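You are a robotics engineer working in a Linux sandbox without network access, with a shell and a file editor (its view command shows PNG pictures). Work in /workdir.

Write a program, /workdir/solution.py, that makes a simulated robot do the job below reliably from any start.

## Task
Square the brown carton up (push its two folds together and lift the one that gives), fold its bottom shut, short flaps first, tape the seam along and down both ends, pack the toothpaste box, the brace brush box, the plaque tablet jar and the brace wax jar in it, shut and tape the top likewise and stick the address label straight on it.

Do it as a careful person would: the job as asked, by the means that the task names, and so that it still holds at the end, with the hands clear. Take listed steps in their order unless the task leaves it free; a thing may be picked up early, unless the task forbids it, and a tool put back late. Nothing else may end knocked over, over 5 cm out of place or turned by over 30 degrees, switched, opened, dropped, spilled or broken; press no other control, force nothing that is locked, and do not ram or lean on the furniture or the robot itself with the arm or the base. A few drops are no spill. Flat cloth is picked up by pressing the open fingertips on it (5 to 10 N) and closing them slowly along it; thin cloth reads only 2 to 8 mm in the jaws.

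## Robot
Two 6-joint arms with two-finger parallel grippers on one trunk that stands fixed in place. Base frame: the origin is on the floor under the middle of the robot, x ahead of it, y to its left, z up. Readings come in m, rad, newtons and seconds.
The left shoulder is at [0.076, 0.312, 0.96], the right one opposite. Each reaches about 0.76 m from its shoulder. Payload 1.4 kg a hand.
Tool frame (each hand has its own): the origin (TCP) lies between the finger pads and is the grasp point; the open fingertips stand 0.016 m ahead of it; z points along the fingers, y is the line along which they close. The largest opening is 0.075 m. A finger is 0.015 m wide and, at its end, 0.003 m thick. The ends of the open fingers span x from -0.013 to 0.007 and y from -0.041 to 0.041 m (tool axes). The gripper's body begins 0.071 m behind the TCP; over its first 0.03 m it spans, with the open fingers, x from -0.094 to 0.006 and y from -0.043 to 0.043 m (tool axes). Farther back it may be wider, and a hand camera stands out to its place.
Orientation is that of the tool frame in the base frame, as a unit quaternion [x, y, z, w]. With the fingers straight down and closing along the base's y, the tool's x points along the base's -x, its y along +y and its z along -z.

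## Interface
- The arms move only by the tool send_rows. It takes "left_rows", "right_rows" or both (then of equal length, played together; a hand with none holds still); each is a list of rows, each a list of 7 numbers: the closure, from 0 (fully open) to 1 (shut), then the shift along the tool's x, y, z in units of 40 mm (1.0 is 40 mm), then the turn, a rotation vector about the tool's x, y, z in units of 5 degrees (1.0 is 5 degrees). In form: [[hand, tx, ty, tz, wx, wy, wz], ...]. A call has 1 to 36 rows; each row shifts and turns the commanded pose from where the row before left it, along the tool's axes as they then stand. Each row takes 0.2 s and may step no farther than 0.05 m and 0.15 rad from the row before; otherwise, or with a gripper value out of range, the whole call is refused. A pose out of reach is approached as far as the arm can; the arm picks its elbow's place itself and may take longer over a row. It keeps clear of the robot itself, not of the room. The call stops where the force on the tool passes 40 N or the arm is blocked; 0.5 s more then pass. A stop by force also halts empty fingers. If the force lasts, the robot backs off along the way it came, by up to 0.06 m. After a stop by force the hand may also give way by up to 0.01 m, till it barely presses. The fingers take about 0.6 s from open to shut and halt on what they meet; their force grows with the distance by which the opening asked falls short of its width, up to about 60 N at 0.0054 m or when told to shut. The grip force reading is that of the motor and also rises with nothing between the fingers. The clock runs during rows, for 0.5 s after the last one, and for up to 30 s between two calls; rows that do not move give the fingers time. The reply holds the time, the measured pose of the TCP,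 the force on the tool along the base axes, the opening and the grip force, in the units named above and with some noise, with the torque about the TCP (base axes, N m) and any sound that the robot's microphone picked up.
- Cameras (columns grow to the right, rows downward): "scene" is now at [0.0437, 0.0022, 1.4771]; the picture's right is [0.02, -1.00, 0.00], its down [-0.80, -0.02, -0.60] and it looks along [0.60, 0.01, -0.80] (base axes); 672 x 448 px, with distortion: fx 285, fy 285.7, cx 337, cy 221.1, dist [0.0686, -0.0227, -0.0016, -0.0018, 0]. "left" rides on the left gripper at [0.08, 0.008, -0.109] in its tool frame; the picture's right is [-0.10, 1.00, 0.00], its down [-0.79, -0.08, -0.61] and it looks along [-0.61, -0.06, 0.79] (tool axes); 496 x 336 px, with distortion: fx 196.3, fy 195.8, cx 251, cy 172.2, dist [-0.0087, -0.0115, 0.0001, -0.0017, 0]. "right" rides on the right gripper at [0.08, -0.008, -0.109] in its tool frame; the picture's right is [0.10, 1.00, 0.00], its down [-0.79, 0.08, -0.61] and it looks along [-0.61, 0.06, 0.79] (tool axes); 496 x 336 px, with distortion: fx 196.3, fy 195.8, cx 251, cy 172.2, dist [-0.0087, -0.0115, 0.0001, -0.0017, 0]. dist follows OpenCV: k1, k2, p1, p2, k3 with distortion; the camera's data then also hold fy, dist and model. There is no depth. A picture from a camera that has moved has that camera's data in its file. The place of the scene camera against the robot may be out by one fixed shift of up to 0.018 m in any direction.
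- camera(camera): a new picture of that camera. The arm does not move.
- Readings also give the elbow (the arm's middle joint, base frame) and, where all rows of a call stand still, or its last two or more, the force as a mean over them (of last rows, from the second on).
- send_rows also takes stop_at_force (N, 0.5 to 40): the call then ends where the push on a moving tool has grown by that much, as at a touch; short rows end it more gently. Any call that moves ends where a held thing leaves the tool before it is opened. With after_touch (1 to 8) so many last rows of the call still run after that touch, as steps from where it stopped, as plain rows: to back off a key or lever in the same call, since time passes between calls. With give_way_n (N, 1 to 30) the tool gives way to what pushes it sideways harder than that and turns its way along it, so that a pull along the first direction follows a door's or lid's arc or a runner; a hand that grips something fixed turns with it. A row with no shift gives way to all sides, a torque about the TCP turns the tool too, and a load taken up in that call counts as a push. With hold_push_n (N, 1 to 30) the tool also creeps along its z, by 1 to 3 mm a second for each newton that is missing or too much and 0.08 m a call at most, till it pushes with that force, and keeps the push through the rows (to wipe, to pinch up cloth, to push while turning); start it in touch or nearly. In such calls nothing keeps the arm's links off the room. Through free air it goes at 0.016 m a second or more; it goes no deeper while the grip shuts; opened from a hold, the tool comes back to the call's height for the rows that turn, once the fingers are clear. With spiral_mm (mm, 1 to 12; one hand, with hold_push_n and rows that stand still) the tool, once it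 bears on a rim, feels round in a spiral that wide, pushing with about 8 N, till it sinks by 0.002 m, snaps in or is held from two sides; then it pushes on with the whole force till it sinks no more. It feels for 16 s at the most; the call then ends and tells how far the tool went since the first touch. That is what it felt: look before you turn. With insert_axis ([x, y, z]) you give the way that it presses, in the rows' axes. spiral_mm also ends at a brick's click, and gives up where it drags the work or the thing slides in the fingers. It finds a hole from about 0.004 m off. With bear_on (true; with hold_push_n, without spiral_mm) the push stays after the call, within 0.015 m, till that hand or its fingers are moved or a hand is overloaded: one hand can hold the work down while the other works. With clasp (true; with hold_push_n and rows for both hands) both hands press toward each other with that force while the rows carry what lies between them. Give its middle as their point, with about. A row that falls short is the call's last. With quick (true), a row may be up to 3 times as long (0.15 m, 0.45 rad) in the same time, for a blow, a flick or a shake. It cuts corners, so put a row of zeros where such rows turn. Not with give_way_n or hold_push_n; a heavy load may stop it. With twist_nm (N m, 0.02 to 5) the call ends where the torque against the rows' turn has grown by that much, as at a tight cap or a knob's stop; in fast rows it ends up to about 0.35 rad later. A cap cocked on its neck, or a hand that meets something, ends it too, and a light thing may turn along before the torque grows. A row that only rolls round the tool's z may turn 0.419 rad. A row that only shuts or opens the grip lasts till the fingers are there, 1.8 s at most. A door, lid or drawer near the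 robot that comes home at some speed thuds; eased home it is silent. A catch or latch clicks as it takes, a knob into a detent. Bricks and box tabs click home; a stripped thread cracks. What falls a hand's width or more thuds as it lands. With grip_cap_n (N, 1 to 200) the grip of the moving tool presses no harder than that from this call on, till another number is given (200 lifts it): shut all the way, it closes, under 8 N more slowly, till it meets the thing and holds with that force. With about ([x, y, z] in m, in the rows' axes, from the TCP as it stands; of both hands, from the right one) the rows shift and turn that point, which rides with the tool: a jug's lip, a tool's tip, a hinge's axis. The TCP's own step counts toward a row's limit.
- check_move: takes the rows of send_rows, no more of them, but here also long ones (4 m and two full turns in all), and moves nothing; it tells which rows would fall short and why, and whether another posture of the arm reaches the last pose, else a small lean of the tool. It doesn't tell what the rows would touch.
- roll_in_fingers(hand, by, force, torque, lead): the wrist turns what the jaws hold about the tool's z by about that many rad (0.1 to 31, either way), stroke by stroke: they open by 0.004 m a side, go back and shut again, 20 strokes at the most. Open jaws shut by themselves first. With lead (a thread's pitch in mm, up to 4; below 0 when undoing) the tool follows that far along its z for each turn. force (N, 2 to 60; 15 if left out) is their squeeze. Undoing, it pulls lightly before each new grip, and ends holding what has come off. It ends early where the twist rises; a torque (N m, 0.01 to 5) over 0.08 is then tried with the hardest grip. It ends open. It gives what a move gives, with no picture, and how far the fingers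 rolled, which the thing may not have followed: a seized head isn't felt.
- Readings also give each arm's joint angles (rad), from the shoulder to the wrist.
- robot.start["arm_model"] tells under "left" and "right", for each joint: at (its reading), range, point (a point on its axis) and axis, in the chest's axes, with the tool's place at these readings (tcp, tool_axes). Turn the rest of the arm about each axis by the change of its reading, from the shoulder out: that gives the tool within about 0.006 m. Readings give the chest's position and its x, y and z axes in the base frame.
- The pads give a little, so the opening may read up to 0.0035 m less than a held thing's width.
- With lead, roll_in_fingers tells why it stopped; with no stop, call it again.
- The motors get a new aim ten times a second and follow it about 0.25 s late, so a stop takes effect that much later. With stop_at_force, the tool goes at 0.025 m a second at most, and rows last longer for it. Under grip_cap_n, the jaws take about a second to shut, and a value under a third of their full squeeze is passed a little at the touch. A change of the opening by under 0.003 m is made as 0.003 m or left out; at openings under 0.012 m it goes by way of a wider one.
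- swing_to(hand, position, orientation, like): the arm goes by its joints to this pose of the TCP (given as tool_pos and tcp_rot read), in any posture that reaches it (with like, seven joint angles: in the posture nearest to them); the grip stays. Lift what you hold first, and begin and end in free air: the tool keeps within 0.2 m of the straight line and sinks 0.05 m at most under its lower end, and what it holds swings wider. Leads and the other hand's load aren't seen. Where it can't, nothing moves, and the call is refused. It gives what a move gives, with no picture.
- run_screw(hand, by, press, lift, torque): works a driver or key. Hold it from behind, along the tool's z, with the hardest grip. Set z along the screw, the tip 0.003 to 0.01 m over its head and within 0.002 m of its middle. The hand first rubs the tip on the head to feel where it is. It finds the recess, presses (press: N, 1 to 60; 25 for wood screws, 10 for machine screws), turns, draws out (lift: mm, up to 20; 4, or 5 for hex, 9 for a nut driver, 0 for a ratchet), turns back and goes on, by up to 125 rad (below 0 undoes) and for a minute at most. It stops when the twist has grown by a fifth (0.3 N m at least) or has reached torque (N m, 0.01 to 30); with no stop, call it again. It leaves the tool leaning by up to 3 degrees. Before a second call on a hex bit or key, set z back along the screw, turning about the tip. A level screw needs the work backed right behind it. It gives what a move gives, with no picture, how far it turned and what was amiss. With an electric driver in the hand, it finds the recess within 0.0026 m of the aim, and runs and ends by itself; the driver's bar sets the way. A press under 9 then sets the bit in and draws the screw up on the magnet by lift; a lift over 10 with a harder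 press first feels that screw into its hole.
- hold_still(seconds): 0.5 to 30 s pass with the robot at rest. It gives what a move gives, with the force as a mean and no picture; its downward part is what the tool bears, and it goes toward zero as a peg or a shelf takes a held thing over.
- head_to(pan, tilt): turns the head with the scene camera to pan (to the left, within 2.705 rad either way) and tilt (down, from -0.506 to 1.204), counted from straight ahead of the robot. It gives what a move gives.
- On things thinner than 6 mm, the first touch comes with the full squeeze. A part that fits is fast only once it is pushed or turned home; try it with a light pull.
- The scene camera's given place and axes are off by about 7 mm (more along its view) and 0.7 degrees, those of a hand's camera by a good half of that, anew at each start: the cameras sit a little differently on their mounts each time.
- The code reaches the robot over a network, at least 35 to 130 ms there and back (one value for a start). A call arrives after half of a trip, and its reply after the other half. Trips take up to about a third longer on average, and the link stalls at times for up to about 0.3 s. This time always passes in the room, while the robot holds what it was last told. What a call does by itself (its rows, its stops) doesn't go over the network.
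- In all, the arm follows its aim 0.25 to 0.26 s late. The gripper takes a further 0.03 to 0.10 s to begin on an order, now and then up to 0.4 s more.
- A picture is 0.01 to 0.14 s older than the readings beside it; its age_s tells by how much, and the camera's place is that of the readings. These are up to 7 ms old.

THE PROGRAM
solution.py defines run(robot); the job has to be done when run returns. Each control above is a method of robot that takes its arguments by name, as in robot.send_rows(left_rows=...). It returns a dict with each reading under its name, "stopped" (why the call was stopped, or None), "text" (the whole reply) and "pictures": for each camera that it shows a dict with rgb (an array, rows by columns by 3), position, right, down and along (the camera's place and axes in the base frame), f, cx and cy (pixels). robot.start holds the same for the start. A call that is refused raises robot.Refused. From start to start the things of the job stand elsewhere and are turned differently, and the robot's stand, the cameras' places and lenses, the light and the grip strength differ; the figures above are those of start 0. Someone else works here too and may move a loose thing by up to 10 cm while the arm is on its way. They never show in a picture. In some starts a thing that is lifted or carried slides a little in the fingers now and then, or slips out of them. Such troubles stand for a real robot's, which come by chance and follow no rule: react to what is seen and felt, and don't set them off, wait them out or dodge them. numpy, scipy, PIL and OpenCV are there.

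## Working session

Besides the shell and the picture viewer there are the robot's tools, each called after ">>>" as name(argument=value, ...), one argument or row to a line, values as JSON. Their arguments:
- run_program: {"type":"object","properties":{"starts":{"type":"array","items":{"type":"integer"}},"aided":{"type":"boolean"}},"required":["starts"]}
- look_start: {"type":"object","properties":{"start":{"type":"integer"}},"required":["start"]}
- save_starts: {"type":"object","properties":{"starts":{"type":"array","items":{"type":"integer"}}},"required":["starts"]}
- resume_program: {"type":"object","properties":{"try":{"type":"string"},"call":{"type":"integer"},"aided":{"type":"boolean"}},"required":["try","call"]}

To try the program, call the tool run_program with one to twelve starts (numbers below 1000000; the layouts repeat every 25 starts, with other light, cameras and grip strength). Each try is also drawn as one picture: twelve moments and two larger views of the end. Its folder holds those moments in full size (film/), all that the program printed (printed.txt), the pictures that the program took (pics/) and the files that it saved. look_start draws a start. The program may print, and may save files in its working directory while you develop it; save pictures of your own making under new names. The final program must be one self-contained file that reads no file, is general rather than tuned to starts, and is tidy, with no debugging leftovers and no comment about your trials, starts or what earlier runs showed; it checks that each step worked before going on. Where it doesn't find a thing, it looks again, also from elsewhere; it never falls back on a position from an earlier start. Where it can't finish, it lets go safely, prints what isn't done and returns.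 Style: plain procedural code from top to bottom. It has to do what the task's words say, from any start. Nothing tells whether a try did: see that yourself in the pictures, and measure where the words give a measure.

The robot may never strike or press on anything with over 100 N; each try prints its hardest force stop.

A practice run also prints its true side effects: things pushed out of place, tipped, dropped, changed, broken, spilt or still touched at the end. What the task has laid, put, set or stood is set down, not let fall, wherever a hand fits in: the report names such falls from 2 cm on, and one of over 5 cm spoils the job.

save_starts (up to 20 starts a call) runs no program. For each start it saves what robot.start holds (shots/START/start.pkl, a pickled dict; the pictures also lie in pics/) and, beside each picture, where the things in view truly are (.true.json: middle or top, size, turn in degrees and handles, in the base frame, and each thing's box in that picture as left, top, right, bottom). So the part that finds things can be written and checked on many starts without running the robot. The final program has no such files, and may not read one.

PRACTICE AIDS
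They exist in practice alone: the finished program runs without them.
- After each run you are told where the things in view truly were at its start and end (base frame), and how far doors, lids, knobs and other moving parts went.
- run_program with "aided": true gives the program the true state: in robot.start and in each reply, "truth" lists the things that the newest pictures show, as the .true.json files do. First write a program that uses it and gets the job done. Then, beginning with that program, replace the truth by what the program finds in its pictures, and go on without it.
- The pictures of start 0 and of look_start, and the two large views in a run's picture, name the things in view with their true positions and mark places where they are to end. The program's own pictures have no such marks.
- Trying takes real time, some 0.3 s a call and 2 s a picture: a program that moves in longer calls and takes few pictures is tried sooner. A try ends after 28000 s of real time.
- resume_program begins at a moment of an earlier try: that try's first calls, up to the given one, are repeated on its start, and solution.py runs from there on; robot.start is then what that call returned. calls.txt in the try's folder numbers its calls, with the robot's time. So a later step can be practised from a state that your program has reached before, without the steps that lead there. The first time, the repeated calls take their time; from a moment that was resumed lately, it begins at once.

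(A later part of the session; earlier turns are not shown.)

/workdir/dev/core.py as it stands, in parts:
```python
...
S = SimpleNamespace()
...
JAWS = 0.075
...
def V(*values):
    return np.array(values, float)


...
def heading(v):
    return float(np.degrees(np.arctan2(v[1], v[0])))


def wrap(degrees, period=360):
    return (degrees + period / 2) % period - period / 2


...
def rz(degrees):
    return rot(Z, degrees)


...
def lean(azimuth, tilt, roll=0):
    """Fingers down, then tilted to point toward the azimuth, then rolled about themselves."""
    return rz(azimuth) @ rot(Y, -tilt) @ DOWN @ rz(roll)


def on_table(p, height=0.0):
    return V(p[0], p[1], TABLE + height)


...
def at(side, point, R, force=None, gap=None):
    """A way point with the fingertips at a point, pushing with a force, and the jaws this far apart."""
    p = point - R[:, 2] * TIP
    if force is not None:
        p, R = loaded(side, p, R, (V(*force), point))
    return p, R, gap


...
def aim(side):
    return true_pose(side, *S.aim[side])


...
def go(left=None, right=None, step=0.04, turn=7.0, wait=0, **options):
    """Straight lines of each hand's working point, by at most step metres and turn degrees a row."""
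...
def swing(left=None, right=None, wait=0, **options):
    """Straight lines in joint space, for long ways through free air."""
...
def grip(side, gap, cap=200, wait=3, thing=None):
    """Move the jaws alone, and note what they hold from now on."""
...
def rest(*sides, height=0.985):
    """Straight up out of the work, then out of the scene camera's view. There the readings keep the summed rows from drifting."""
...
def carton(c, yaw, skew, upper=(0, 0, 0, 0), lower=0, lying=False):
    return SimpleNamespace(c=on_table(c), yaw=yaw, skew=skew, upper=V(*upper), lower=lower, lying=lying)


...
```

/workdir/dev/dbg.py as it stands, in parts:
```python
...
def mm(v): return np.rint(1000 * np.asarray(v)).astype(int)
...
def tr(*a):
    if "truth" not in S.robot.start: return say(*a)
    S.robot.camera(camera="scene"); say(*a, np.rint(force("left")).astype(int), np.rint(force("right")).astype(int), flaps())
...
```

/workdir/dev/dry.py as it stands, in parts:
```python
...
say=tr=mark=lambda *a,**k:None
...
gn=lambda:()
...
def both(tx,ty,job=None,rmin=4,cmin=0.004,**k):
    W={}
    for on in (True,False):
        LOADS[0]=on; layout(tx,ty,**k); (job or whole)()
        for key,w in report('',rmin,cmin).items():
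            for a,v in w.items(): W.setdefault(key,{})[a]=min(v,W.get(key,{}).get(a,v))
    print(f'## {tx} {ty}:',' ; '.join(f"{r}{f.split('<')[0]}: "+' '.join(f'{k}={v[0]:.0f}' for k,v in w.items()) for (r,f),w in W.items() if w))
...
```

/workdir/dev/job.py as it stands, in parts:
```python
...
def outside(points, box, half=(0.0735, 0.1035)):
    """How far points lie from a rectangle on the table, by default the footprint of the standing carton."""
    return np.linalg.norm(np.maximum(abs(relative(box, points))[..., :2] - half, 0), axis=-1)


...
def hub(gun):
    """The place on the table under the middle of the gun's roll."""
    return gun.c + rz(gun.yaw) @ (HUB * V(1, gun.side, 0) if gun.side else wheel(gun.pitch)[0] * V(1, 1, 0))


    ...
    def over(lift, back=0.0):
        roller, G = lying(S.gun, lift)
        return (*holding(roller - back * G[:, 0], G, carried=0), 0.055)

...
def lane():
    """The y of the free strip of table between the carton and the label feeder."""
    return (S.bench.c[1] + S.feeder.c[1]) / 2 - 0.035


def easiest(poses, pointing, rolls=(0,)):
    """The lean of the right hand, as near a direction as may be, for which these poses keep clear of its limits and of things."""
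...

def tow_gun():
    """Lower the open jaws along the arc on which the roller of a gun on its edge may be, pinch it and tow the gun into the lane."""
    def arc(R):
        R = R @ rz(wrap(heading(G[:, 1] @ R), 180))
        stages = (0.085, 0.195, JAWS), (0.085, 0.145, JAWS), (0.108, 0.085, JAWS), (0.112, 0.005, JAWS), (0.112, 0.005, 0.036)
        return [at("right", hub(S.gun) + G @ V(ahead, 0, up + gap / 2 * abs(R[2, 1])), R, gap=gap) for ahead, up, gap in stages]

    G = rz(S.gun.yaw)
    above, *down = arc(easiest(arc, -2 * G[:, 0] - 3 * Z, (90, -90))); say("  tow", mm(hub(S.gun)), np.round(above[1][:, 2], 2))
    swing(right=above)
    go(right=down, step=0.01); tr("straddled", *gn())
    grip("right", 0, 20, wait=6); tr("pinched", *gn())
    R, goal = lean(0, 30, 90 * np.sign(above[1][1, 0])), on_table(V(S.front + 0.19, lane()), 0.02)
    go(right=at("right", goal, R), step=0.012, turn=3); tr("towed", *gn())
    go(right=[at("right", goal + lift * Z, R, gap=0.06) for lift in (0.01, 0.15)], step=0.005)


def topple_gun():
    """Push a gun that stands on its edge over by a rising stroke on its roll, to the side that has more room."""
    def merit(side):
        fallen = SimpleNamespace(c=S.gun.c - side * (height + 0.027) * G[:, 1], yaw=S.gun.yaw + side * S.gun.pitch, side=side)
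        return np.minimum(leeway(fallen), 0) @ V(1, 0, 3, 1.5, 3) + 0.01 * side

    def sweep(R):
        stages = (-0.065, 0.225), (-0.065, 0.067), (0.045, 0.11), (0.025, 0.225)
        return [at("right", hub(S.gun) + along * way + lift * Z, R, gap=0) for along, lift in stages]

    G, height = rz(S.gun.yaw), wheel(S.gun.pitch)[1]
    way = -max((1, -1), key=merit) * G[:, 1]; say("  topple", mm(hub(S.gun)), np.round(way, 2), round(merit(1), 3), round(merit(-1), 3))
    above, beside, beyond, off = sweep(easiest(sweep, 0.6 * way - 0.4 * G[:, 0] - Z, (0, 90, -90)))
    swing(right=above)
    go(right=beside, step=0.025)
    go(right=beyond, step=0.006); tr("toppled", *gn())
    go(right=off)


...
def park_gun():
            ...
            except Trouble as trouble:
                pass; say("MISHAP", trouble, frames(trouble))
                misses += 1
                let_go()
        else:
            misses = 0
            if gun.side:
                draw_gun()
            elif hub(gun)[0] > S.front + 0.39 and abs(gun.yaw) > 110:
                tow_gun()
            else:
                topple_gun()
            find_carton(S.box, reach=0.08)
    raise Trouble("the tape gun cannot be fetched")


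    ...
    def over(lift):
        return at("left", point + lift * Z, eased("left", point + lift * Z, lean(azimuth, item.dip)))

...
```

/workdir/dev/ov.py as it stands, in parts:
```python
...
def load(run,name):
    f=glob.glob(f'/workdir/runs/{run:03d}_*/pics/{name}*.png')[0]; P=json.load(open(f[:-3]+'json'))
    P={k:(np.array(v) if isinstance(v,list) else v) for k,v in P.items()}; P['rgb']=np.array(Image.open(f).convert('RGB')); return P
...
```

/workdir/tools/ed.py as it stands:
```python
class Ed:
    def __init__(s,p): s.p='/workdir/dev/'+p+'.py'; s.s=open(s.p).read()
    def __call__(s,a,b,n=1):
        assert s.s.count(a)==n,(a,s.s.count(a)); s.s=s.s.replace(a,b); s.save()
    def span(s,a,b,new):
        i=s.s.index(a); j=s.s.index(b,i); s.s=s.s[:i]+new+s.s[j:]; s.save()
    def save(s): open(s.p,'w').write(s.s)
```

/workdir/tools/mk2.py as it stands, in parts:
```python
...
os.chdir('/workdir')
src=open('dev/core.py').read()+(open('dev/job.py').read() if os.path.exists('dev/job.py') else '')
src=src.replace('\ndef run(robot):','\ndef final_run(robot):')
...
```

```bash
cd /workdir && python3 - <<'EOF'
import sys,re; sys.path.insert(0,'tools')
from ed import Ed
s=open('dev/job.py').read(); old=s[s.index('def tow_gun'):s.index('def topple_gun')]
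e=Ed('job')
e(old,'''def tow_gun():
    """Pinch the roller of a gun that stands on its edge, wherever on its arc it is. Tow the gun into the lane and roll it over."""
    def arc(R):
        R = R @ rz(wrap(heading(G[:, 1] @ R), 180))
        stages = (0.085, 0.195, JAWS), (0.085, 0.145, JAWS), (0.108, 0.085, JAWS), (0.112, 0.005, JAWS), (0.112, 0.005, 0.036)
        return [at("right", hub(S.gun) + G @ V(ahead, 0, up + gap / 2 * abs(R[2, 1])), R, gap=gap) for ahead, up, gap in stages]

    G = rz(S.gun.yaw)
    above, *down = arc(easiest(arc, -2 * G[:, 0] - 3 * Z, (90, -90))); say("  tow", mm(hub(S.gun)), np.round(above[1][:, 2], 2), np.sign(above[1][:, 0] @ G[:, 1]))
    swing(right=above)
    go(right=down, step=0.01)
    grip("right", 0, 40, wait=6); tr("pinched", *gn())
    goal, sense = on_table(V(S.front + 0.23, lane()), 0.03), -np.sign(above[1][:, 0] @ G[:, 1])
    go(right=[at("right", goal, lean(0, 40, 90 * sense)), at("right", goal + 0.015 * Z, lean(-15 * sense, 55, 35 * sense))], step=0.012, turn=3); tr("towed", *gn())
    grip("right", JAWS)
    p, R = aim("right")
    go(right=[(p - 0.05 * R[:, 2], R), (p - 0.05 * R[:, 2] + 0.12 * Z, R)], step=0.015)


''')
e('''elif hub(gun)[0] > S.front + 0.39 and abs(gun.yaw) > 110:''','''elif abs(gun.yaw) > 80 and outside(hub(gun) + 0.11 * rz(gun.yaw)[:, 0], S.box) > 0.06:''')
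EOF
cat > tmp/t.py <<'EOF'
exec(open('/workdir/dev/dry.py').read())
def tow():
    S.box=carton(S.bench.c,54,90,upper=(50,90,50,90))
    for c,yaw,p in (((.888,-.312),153,-21),((.728,-.384),135,-21),((.64,-.48),87,-21),((.726,-.27),-153,-21)):
        S.gun=SimpleNamespace(c=on_table(c),yaw=yaw,side=0,pitch=p); S.round+=1; rest(); tow_gun()
for t in ((0.41,0.22),(0.47,0.27),(0.53,0.33)): both(*t,tow)
EOF
python3 tmp/t.py; grep -o "goods tray middle \[[0-9., -]*\]" -h runs/*/printed.txt | head -1; python3 - <<'EOF'
import json,glob
P=[]
for f in glob.glob('/workdir/shots/*/pics/*scene*.true.json'):
    T=json.load(open(f)); T=T if isinstance(T,list) else T.get('truth') or T.get('things')
    P+=[tuple(round(v,2) for v in (t.get('centre') or t.get('middle'))[:2]) for t in T if 'tray' in t['name']]
print(sorted(set(P)))
EOF
```

```text
## 0.41 0.22: 1tow_gun: r-card=-23 ; 3tow_gun: r-card=-28
## 0.47 0.27: 4tow_gun: r-feeder=-5 r-table=-33
## 0.53 0.33: 4tow_gun: rJ6lean=-8 r-feeder=-20
[(0.41, 0.24), (0.46, 0.25), (0.46, 0.29), (0.51, 0.24), (0.51, 0.29)]
```

```bash
cd /workdir && ls && wc -l dev/core.py dev/job.py
```

```text
__pycache__
dev
pics
runs
shots
solution.py
start0
tmp
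tools
   555 dev/core.py
  1459 dev/job.py
  2014 total
```

```bash
cd /workdir && cat dev/core.py
```

```text
"""Square up a flat carton, tape its bottom, pack it, tape its top and label it.

Poses are (position, rotation matrix) in a calibrated frame in which the table top is level.
The carton's own axes are v (across the seam), u (along the seam) and w (toward the flaps being worked).
"""
import re
from contextlib import suppress
from types import SimpleNamespace

import cv2
import numpy as np
from scipy.linalg import block_diag
from scipy.ndimage import gaussian_filter1d, map_coordinates, maximum_filter1d, uniform_filter1d
from scipy.optimize import least_squares
from scipy.spatial.transform import Rotation

S = SimpleNamespace()
SIDES = ("left", "right")
TABLE = 0.74
JAWS = 0.075
TIP = 0.016


class Trouble(Exception):
    """A step did not work out."""


def require(condition, what):
    if not condition:
        raise Trouble(what)


# ---------------------------------------------------------------- geometry

def V(*values):
    return np.array(values, float)


X, Y, Z = np.eye(3)
DOWN = np.diag([-1.0, 1.0, -1.0])


def size(v):
    return float(np.linalg.norm(v))


def unit(v):
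    return np.asarray(v, float) / size(v)


def sin(degrees):
    return np.sin(np.radians(degrees))


def cos(degrees):
    return np.cos(np.radians(degrees))


def heading(v):
    return float(np.degrees(np.arctan2(v[1], v[0])))


def wrap(degrees, period=360):
    return (degrees + period / 2) % period - period / 2


def rot(axis, degrees):
    K = np.array([[0, -axis[2], axis[1]], [axis[2], 0, -axis[0]], [-axis[1], axis[0], 0]])
    return np.eye(3) + sin(degrees) * K + (1 - cos(degrees)) * K @ K


def rz(degrees):
    return rot(Z, degrees)


def turned(vector):
    return Rotation.from_rotvec(vector, degrees=True).as_matrix()


def turn_of(R):
    return Rotation.from_matrix(R).as_rotvec(degrees=True)


def lean(azimuth, tilt, roll=0):
    """Fingers down, then tilted to point toward the azimuth, then rolled about themselves."""
    return rz(azimuth) @ rot(Y, -tilt) @ DOWN @ rz(roll)


def on_table(p, height=0.0):
    return V(p[0], p[1], TABLE + height)


def between(a, b, share, pivot):
    """A pose part way from a to b, such that the tool's point pivot goes straight."""
    R = a[1] @ turned(share * turn_of(a[1].T @ b[1]))
    return (1 - share) * (a[0] + a[1] @ pivot) + share * (b[0] + b[1] @ pivot) - R @ pivot, R


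# ---------------------------------------------------------------- the arms' kinematics

LIMITS = np.array([[-148, 173], [-88, 118], [24, 175], [-88, 88], [2, 178], [-118, 118]])
STIFFNESS = np.radians([80, 80, 80, 10, 10, 10])
MIRROR = {"left": -1, "right": 1}
UPPER_ARM, FOREARM, ELBOW_KINK = 0.264, 0.2523, 13.76


def joints(side, p, R):
    """Joint angles in degrees that put the TCP at this pose."""
    s = MIRROR[side]
    wrist = p - 0.1663 * R[:, 2] - 0.044 * R[:, 0] - V(0.06, -0.3 * s, 0.96)
    azimuth = heading(wrist)
    ahead, normal = rz(azimuth).T[:2]
    pitch = wrap(heading([R[:, 2] @ ahead, -R[2, 2]]) - 65) + 65
    below = np.cross(normal, ahead * cos(pitch) - Z * sin(pitch))
    a, b = wrist @ ahead - 0.02 - 0.074 * cos(pitch), wrist[2] + 0.074 * sin(pitch)
    bend = np.degrees(np.arccos(np.clip((a * a + b * b - UPPER_ARM ** 2 - FOREARM ** 2) / (2 * UPPER_ARM * FOREARM), -1, 1)))
    shoulder = heading([b, a]) - heading([UPPER_ARM + FOREARM * cos(bend), FOREARM * sin(bend)])
    elbow = bend + ELBOW_KINK
    return V(s * azimuth, shoulder, elbow, pitch + 90 - shoulder - elbow,
             90 - s * np.degrees(np.arcsin(np.clip(R[:, 2] @ normal, -1, 1))),
             s * heading([R[:, 0] @ below, R[:, 0] @ np.cross(R[:, 2], below)]))


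def links(side, q):
    """TCP position, TCP rotation, and a point on and the direction of each joint's axis."""
    s = MIRROR[side]
    A1 = rz(s * q[0])
    A2 = A1 @ rot(Y, q[1])
    A3 = A2 @ rot(Y, q[2] - 90)
    A4 = A3 @ rot(Y, q[3])
    A5 = A4 @ rz(s * (90 - q[4]))
    R = A5 @ rot(X, s * q[5]) @ rot(Y, 90)
    points = np.cumsum([V(0.06, -0.3 * s, 0.96), A1 @ V(0.02, 0, 0), A2 @ V(0, 0, UPPER_ARM),
                        A3 @ V(0.245, 0, 0.06), A4 @ V(0.074, 0, 0), np.zeros(3)], axis=0)
    axes = np.array([s * Z, A1[:, 1], A1[:, 1], A1[:, 1], -s * A4[:, 2], s * A5[:, 0]])
    return points[-1] + R @ V(0.044, 0, 0.1663), R, points, axes


def bent(side, p, R, change):
    """The pose after the joints have turned by a further small change."""
    q = joints(side, p, R)
    (a, A), (b, B) = links(side, q)[:2], links(side, q + change)[:2]
    return p + b - a, B @ A.T @ R


# The calibration vector: shift and turn of the scene camera, then for each arm its joint offsets,
# the shift of its foot, and shift and turn of its camera. What is known of the thing in view follows.
FIRST = {"left": 6, "right": 21}
DOUBT = np.r_[[0.009] * 3, [0.5] * 3, np.tile(np.r_[[0.25] * 3, [2.2] * 3, [0.006] * 3, [0.0035] * 3, [0.22] * 3], 2)]
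N = len(DOUBT)


def true_pose(side, p, R, x=None):
    x = (S.x if x is None else x)[FIRST[side]:]
    p, R = bent(side, p, R, x[:6])
    return p + x[6:9], R


def motor_pose(side, p, R):
    x = S.x[FIRST[side]:]
    return bent(side, p - x[6:9], R, -x[:6])


def room(side, p, R):
    """Degrees left to the nearest joint limit, with nearness to the robot's trunk counted likewise."""
    p, R = motor_pose(side, p, R)
    q = joints(side, p, R)
    camera, back, forearm = p + R @ V(0.088, 0, -0.118), p + R @ V(-0.094, 0, -0.085), links(side, q)[2][3]
    parts = (camera, 0.18, 0.88), (back, 0.205, 0.9), (forearm, 0.21, 0.92), (forearm, 0.17, 0.96)
    trunk = min(max(point[0] - ahead, point[2] - above) for point, ahead, above in parts)
    return min((q - LIMITS[:, 0]).min(), (LIMITS[:, 1] - q).min(), 500 * trunk)


def reachable(side, p, R):
    """This pose, or else the one that keeps the working point's place and leans as little as the joints' limits need."""
    def misfit(q):
        a, A = links(side, q)[:2]
        return np.r_[2000 * (a - p + (A - R) @ S.pivot[side]), turn_of(R.T @ A)]

    q, (low, high) = joints(side, p, R), (LIMITS + [2, -2]).T
    if (low <= q).all() and (q <= high).all():
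        return p, R
    return links(side, least_squares(misfit, np.clip(q, low + 1, high - 1), bounds=(low, high), max_nfev=30).x)[:2]


def loaded(side, p, R, *loads):
    """The aim at which the soft arm stands at (p, R) while it exerts the (force, point) loads."""
    points, axes = links(side, joints(side, p, R))[2:]
    torque = sum(np.cross(axes, point - points) @ force for force, point in loads)
    return bent(side, p, R, torque / STIFFNESS)


def at(side, point, R, force=None, gap=None):
    """A way point with the fingertips at a point, pushing with a force, and the jaws this far apart."""
    p = point - R[:, 2] * TIP
    if force is not None:
        p, R = loaded(side, p, R, (V(*force), point))
    return p, R, gap


# ---------------------------------------------------------------- moving

REST = {side: (V(0.24, -0.46 * s, 1.0), rz(-35 * s) @ DOWN) for side, s in MIRROR.items()}


def read_pose(side):
    return V(*S.reply[side + "_tool_pos"]), Rotation.from_quat(S.reply[side + "_tcp_rot"]).as_matrix()


def pose(side):
    return true_pose(side, *read_pose(side))


def aim(side):
    return true_pose(side, *S.aim[side])


def tips(side):
    p, R = pose(side)
    return p + R[:, 2] * TIP


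def opening(side):
    return S.reply[side + "_gripper_width"]


def short_steps(paths):
    """The paths with further poses put in wherever a step is longer than a row may be."""
    now, steps = dict(S.aim), {side: [] for side in paths}
    for stage in zip(*paths.values()):
        count = 1 + int(max(max(size(p - now[side][0]) / 0.048, size(turn_of(now[side][1].T @ R)) / 8.4)
                            for side, (p, R, _) in zip(paths, stage)))
        for side, (p, R, gap) in zip(paths, stage):
            steps[side] += [(*between(now[side], (p, R), k / count, np.zeros(3)), gap) for k in range(1, count + 1)]
            now[side] = p, R
    return steps


def play(paths, excuses=3, **options):
    """Send equally long paths of (position, rotation, gap), as the motors reckon them, for one or both hands.

    The path goes on after a row that fell a little short, and after empty fingers have brushed something.
    """
    paths = short_steps(paths)
    for first in range(0, max(map(len, paths.values())), 36):
        rows, ends = {}, {}
        for side, path in paths.items():
            p, R = S.aim[side]
            rows[side + "_rows"] = []
            for q, Q, gap in path[first:first + 36]:
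                row = [1 - gap / JAWS, *(R.T @ (q - p) / 0.04), *(turn_of(R.T @ Q) / 5)]
                rows[side + "_rows"].append([float(value) for value in row])
                p, R = q, Q
            ends[side] = (p, R), gap
        try:
            S.reply = S.robot.send_rows(**rows, **options)
        except S.robot.Refused as reason:
            raise Trouble(f"a move was refused ({reason})")
        text, stopped = S.reply["text"], S.reply["stopped"]
        S.heard += re.findall(r"\b(rip|snap)\b", text)
        cut = stopped or ("out of reach" in text and "out of reach")
        for side, (end, gap) in ends.items():
            S.aim[side], S.gap[side] = read_pose(side) if cut else end, gap
        if cut:
            short = re.search(r"row (\d+) \(.*short by ([\d.]+) m", text)
            emptied = re.search(r"row (\d+) \((\w+) hand\): the held thing left", cut)
            if excuses and short and not stopped and float(short[2]) < 0.015:
                done = int(short[1])
            elif excuses and emptied and not S.held[emptied[2]]:
                done = int(emptied[1]) - 1
            else:
                if emptied and opening(emptied[2]) < 0.015:
                    S.held[emptied[2]] = None
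                raise Trouble(f"a move was cut short ({cut})")
            return play({side: path[first + done:] or path[-1:] for side, path in paths.items()}, excuses - 1, **options)


def travel(ways, leg, wait, options):
    """Lead the hands through their way points together; leg says how one leads to the next. Jaws that hold a thing stay shut."""
    ways = {side: way if isinstance(way, list) else [way] for side, way in ways.items() if way is not None}
    now = {side: (*aim(side), S.gap[side]) for side in ways}
    paths = {side: [] for side in ways}
    for i in range(max(map(len, ways.values()))):
        legs = {}
        for side, way in ways.items():
            goal = (*way[min(i, len(way) - 1)][:2 if S.held[side] else 3], None)
            goal = tuple(old if new is None else new for old, new in zip(now[side], goal))
            legs[side], now[side] = leg(side, now[side], goal), goal
        count = max(int(steps) + 1 for steps, _ in legs.values())
        for side, (_, place) in legs.items():
            poses = [reachable(side, *motor_pose(side, *place(k / count))) for k in range(1, count + 1)]
            paths[side] += [(p, R, now[side][2]) for p, R in poses]
    play({side: path + path[-1:] * wait for side, path in paths.items()}, **options)


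def go(left=None, right=None, step=0.04, turn=7.0, wait=0, **options):
    """Straight lines of each hand's working point, by at most step metres and turn degrees a row."""
    def leg(side, a, b):
        pivot = S.pivot[side]
        shift = max(size(b[0] + b[1] @ pivot - a[0] - a[1] @ pivot), size(b[0] - a[0]))
        return max(shift / step, size(turn_of(a[1].T @ b[1])) / turn), lambda f: between(a, b, f, pivot)
    travel({"left": left, "right": right}, leg, wait, options)


def swing(left=None, right=None, wait=0, **options):
    """Straight lines in joint space, for long ways through free air."""
    def leg(side, a, b):
        q, r = joints(side, *a[:2]), joints(side, *b[:2])
        way = [links(side, q + f * (r - q))[:2] for f in np.linspace(0, 1, 9)]
        steps = max(max(size(n[0] - m[0]) / 0.043, size(turn_of(m[1].T @ n[1])) / 7.5) for m, n in zip(way, way[1:]))
        return 8 * steps, lambda f: b[:2] if f == 1 else links(side, q + f * (r - q))[:2]
    travel({"left": left, "right": right}, leg, wait, options)


def grip(side, gap, cap=200, wait=3, thing=None):
    """Move the jaws alone, and note what they hold from now on."""
    S.held[side] = None
    try:
        go(**{side: (*aim(side), gap)}, wait=wait, grip_cap_n=cap)
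    finally:
        S.held[side] = thing


def rest(*sides, height=0.985):
    """Straight up out of the work, then out of the scene camera's view. There the readings keep the summed rows from drifting."""
    ways = {}
    for side in sides or SIDES:
        p, R = aim(side)
        if size(p - REST[side][0]) > 0.02:
            high = [V(p[0], p[1], z) for z in np.arange(p[2], height, 0.02) if room(side, V(p[0], p[1], z), R) > 0]
            ways[side] = [(high[-1] if high else p, R), REST[side]]
    if ways:
        swing(**ways)
    for side in ways:
        S.aim[side] = between(S.aim[side], read_pose(side), 0.3, np.zeros(3))


# ---------------------------------------------------------------- seeing

def camera_pose(name, picture, x):
    p, R = V(*picture["position"]), np.array([picture["right"], picture["down"], picture["along"]], float).T
    if name == "scene":
        return p + x[:3], turned(x[3:6]) @ R
    offset, mount = S.mount[name]
    R = R @ mount.T
    p, R = true_pose(name, p - R @ offset, R, x)
    x = x[FIRST[name]:]
    return p + R @ (offset + x[9:12]), R @ turned(x[12:15]) @ mount


def develop(name, picture):
    """The undistorted picture with its camera's calibrated pose. Its log colours make shading additive."""
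    K = np.array([[picture["f"], 0, picture["cx"]], [0, picture["fy"], picture["cy"]], [0, 0, 1]])
    rgb = cv2.undistort(np.ascontiguousarray(picture["rgb"]), K, np.array(picture["dist"], float))
    p, R = camera_pose(name, picture, S.x)
    return SimpleNamespace(name=name, picture=picture, rgb=rgb, log=np.log(rgb.astype(np.float32) + 8), K=K, p=p, R=R)


def look(name):
    return develop(name, S.robot.camera(camera=name)["pictures"][name])


def pixels(view, points, camera=None):
    p, R = camera or (view.p, view.R)
    q = (points - p) @ R @ view.K.T
    return q[..., :2] / np.maximum(q[..., 2:], 1e-3)


def hidden(eye, points, quads):
    origin, a, b = quads[:, 0], quads[:, 1] - quads[:, 0], quads[:, 3] - quads[:, 0]
    normal, rays = np.cross(a, b), points - eye
    t = ((origin - eye) * normal).sum(1) / (rays @ normal.T + 1e-12)
    hit = eye + t[..., None] * rays[:, None] - origin
    s, r = (hit * a).sum(2) / (a * a).sum(1), (hit * b).sum(2) / (b * b).sum(1)
    before = (t > 0) & ((1 - t) * np.linalg.norm(rays, axis=1)[:, None] > 0.004)
    return (before & (abs(s - 0.5) < 0.52) & (abs(r - 0.5) < 0.52)).any(1)


def outline(view, shape, z, spacing):
    """Samples on the visible edges: a function giving their pixels for any z, and their normals."""
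    def camera(z):
        return view.p + z[:3], turned(z[3:6]) @ view.R

    def edges(z):
        quads = shape(z[6:])
        return quads.reshape(-1, 3), np.roll(quads, -1, 1).reshape(-1, 3)

    def place(z, ahead=0.0):
        a, b = edges(z)
        return pixels(view, a[i] + (f + ahead) * (b - a)[i], camera(z))

    (a, b), (eye, R) = edges(z), camera(z)
    counts = np.linalg.norm(a - b, axis=1) * view.K[0, 0] / np.linalg.norm((a + b) / 2 - eye, axis=1) / spacing
    counts = np.clip(counts, 1, 40).astype(int)
    i, f = np.repeat(np.arange(len(a)), counts), np.concatenate([(np.arange(k) + 0.5) / k for k in counts])[:, None]
    points, uv = a[i] + f * (b - a)[i], place(z)
    keep = ~hidden(eye, points, shape(z[6:])) & ((points - eye) @ R[:, 2] > 0.03)
    keep &= (uv > 2).all(1) & (uv < V(*view.log.shape[1::-1]) - 3).all(1)
    i, f, uv = i[keep], f[keep], uv[keep]
    keep = ~np.triu(np.linalg.norm(uv[:, None] - uv, axis=2) < 0.6 * spacing, 1).any(0)
    i, f = i[keep], f[keep]
    along = place(z, 0.01) - place(z)
    return place, along[:, ::-1] * [1, -1] / np.linalg.norm(along, axis=1)[:, None]


def edge_strength(view, uv, normal, reach, brown):
    """Edge strength at each half pixel along each sample's normal, and where a gripper hides it."""
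    across, along = np.arange(-reach - 6, reach + 6.1, 0.5), np.arange(-4, 5)
    grid = uv[:, None, None] + across[:, None, None] * normal[:, None, None] + along[:, None] * (normal[:, ::-1] * [1, -1])[:, None, None]
    colour = cv2.remap(view.log, grid.reshape(len(uv), -1, 2).astype(np.float32), None, cv2.INTER_LINEAR, borderValue=(2, 2, 2))
    colour = colour.reshape(len(uv), len(across), len(along), 3).mean(2)
    light, warmth = colour.mean(2), colour[..., 0] - colour[..., 2]
    both = np.stack([light, 2 * warmth], 2)
    steps = 2 * (gaussian_filter1d(both, 2, 1, order=1) - gaussian_filter1d(both, 5, 1, order=1))
    lines = 3.5 * gaussian_filter1d(both, 2.2, 1, order=2)
    e = np.sqrt((steps ** 2 + lines ** 2).sum(2))
    e = e / (e + 1.5 * uniform_filter1d(np.minimum(e, 0.03), 41, 1) + 0.004)
    e = e ** 3 * (e >= maximum_filter1d(e, 7, 1))
    dark = maximum_filter1d((warmth < 0.2) & (light < 4.4), 11, 1) & brown
    if brown:
        e = np.where(dark, 0.012, e * maximum_filter1d((warmth > 0.25) & (warmth < 1.0), 15, 1))
    return e[:, 12:-12], dark[:, 12:-12]


def fit(view, shape, mean, covariance, brown=True):
    """Match a shape's edges to a picture.

    The unknowns z are a shift and a turn of the camera followed by the shape's parameters. Many guesses
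    drawn from their prior climb to the nearest edges together and the best one is refined.
    """
    root, n = np.linalg.cholesky(covariance), len(mean)
    y, random = np.zeros(n), np.random.default_rng(0)
    for spread, blurs in ((1, (10, 7, 5, 3.5, 2.5, 2, 2)), (0.25, (5, 3.5, 2.5, 2, 1.5)), (0.05, (2, 1.5, 1.5))):
        z = mean + root @ y
        place, normal = outline(view, shape, z, 3.5 if view.name == "scene" else 6)
        if len(normal) < 15:
            return SimpleNamespace(z=mean, covariance=covariance, score=0, share=0, count=0)
        uv = place(z)
        J = np.stack([((place(z + 0.05 * column) - uv) * normal).sum(1) / 0.05 for column in root.T], 1)
        JJ = (J[:, :, None] * J[:, None]).reshape(len(J), -1)
        reach = int(min(2.5 * spread * np.median(np.linalg.norm(J, axis=1)) + 6, 60))
        strength, dark = edge_strength(view, uv, normal, reach, brown)
        offsets, rows = np.arange(strength.shape[1]) / 2 - reach, np.arange(len(uv))
        count = int(300 * spread)
        guesses = spread * random.normal(size=(count, n)) * random.uniform(0.2, 1.2, (count, 1))
        for blur in blurs:
            mass, moment = (2.5 * blur * gaussian_filter1d(t, blur, 1, mode="constant") for t in (strength, strength * offsets))
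            for _ in range(3):
                k = np.clip(np.rint(2 * (guesses @ J.T + reach)).astype(int), 0, len(offsets) - 1)
                near = mass[rows, k]
                weight = 1.2 * near / (near + 0.1) / blur ** 2
                information = (weight @ JJ).reshape(-1, n, n) + np.eye(n)
                pull = (weight * moment[rows, k] / (near + 1e-9)) @ J - y
                guesses = np.linalg.solve(information, pull[..., None])[..., 0]
        scores = 0.3 * np.log(1 + near / 0.1).sum(1) - ((guesses + y) ** 2).sum(1) / 2
        best = np.argmax(scores)
        y = y + guesses[best]
    seen = ~dark[rows, k[best]]
    hits = int((near[best] > 0.12)[seen].sum())
    return SimpleNamespace(z=mean + root @ y, covariance=root @ np.linalg.solve(information[best], root.T),
                           score=scores[best], share=hits / max(seen.sum(), 1), count=hits)


def follow(doubt):
    """Begin to estimate a new thing whose parameters are zero within these doubts."""
    S.x = np.r_[S.x[:N], np.zeros(len(doubt))]
    S.P = block_diag(S.P[:N, :N], np.diag(np.square(doubt)))


def sight(view, shape, brown=True):
    """Fit the followed thing in a view. The result's x and P are what the estimate would become (a Kalman step)."""
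    view.p, view.R = camera_pose(view.name, view.picture, S.x)
    H = block_diag(np.zeros((6, N)), np.eye(len(S.x) - N))
    for k in range(N):
        p, R = camera_pose(view.name, view.picture, S.x + 0.1 * DOUBT[k] * (np.arange(len(S.x)) == k))
        H[:6, k] = np.r_[p - view.p, turn_of(R @ view.R.T)] / (0.1 * DOUBT[k])
    noise = np.r_[[0.001] * 3, [0.05] * 3] if view.name == "scene" else np.r_[[0.0015] * 3, [0.25] * 3]
    prior = H @ S.P @ H.T + np.diag(np.r_[noise, np.full(len(S.x) - N, 1e-5)] ** 2)
    mean = np.r_[np.zeros(6), S.x[N:]]
    result = fit(view, shape, mean, prior, brown)
    gain = np.linalg.solve(prior, H @ S.P).T
    result.x, result.P = S.x + gain @ (result.z - mean), S.P - gain @ (prior - result.covariance) @ gain.T
    return result


def believe(result):
    S.x, S.P = result.x, (result.P + result.P.T) / 2


def begin(robot):
    S.robot, S.reply, S.heard, S.taped = robot, robot.start, [], False
    S.x, S.P = np.zeros(N), np.diag(DOUBT ** 2)
    S.aim = {side: read_pose(side) for side in SIDES}
    S.gap, S.held = dict.fromkeys(SIDES, JAWS), dict.fromkeys(SIDES)
    S.pivot = {side: TIP * Z for side in SIDES}
    S.mount, S.tint, S.home = {}, {}, None
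    S.box = carton(V(0.45, 0.03), 0, 178, lying=True)
    for side in SIDES:
        (p, R), picture = S.aim[side], robot.start["pictures"][side]
        axes = Rotation.from_matrix(np.array([picture["right"], picture["down"], picture["along"]], float).T).as_matrix()
        S.mount[side] = R.T @ (V(*picture["position"]) - p), R.T @ axes


# ---------------------------------------------------------------- the carton's shape

WIDTH, LENGTH, BOARD = 0.14, 0.2, 0.0035
HINGE = (0.0505, 0.0467)
FLAP = (0.0705, 0.072)


def panels(skew, upper, lower):
    """Middle planes of walls and flaps in the carton's axes. upper: angles of the far, left, near and right flap."""
    a, b = WIDTH / 2 * V(sin(skew), cos(skew), 0), LENGTH / 2 * Y
    corners, quads = [a - b, a + b, b - a, -a - b], []
    for i in range(4):
        edge = unit(corners[(i + 1) % 4] - corners[i])
        inward, half = V(-edge[1], edge[0], 0), HINGE[i % 2] * Z
        p, q = corners[i] - inward * BOARD / 2, corners[(i + 1) % 4] - inward * BOARD / 2
        quads.append([p - half, q - half, q + half, p + half])
        p, q = p + 0.002 * edge, q - 0.002 * edge
        for sign, angle in ((1, upper[i]), (-1, lower)):
            flap = FLAP[i % 2] * (sign * Z * cos(angle) + inward * sin(angle))
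            quads.append([p + sign * half, q + sign * half, q + sign * half + flap, p + sign * half + flap])
    return np.array(quads)


def changed(box, t):
    """The carton with its place, yaw, skew and flap angles changed by t."""
    return SimpleNamespace(c=box.c + V(t[0], t[1], 0), yaw=box.yaw + t[2], skew=box.skew + t[3],
                           upper=box.upper + t[4:8], lower=box.lower, lying=box.lying)


def carton_quads(box):
    """box.c is the middle of the face that it rests on."""
    quads = panels(box.skew, box.upper, box.lower)
    if box.lying:
        quads = (quads - quads[6].mean(0)) @ rot(Y, -90).T + Z * BOARD / 2
    else:
        quads = quads + Z * (HINGE[0] + (BOARD / 2 if box.lower else FLAP[0]))
    return quads @ rz(box.yaw).T + box.c


def carton(c, yaw, skew, upper=(0, 0, 0, 0), lower=0, lying=False):
    return SimpleNamespace(c=on_table(c), yaw=yaw, skew=skew, upper=V(*upper), lower=lower, lying=lying)


def shape_of(box):
    """The panels whose edges show, as a function of the changes t. Of a shut top only the rim shows."""
    def quads(t):
        panel = carton_quads(changed(box, t))
        if box.upper.min() < 80:
            return panel
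        walls = panel[::3] + V(0, 0, 1, 1)[:, None] * Z * (HINGE[0] + BOARD - V(*HINGE, *HINGE))[:, None, None]
        return np.r_[walls, panel[2::3][:0 if box.lower else 4], walls[None, :, 3]]
    return quads
```

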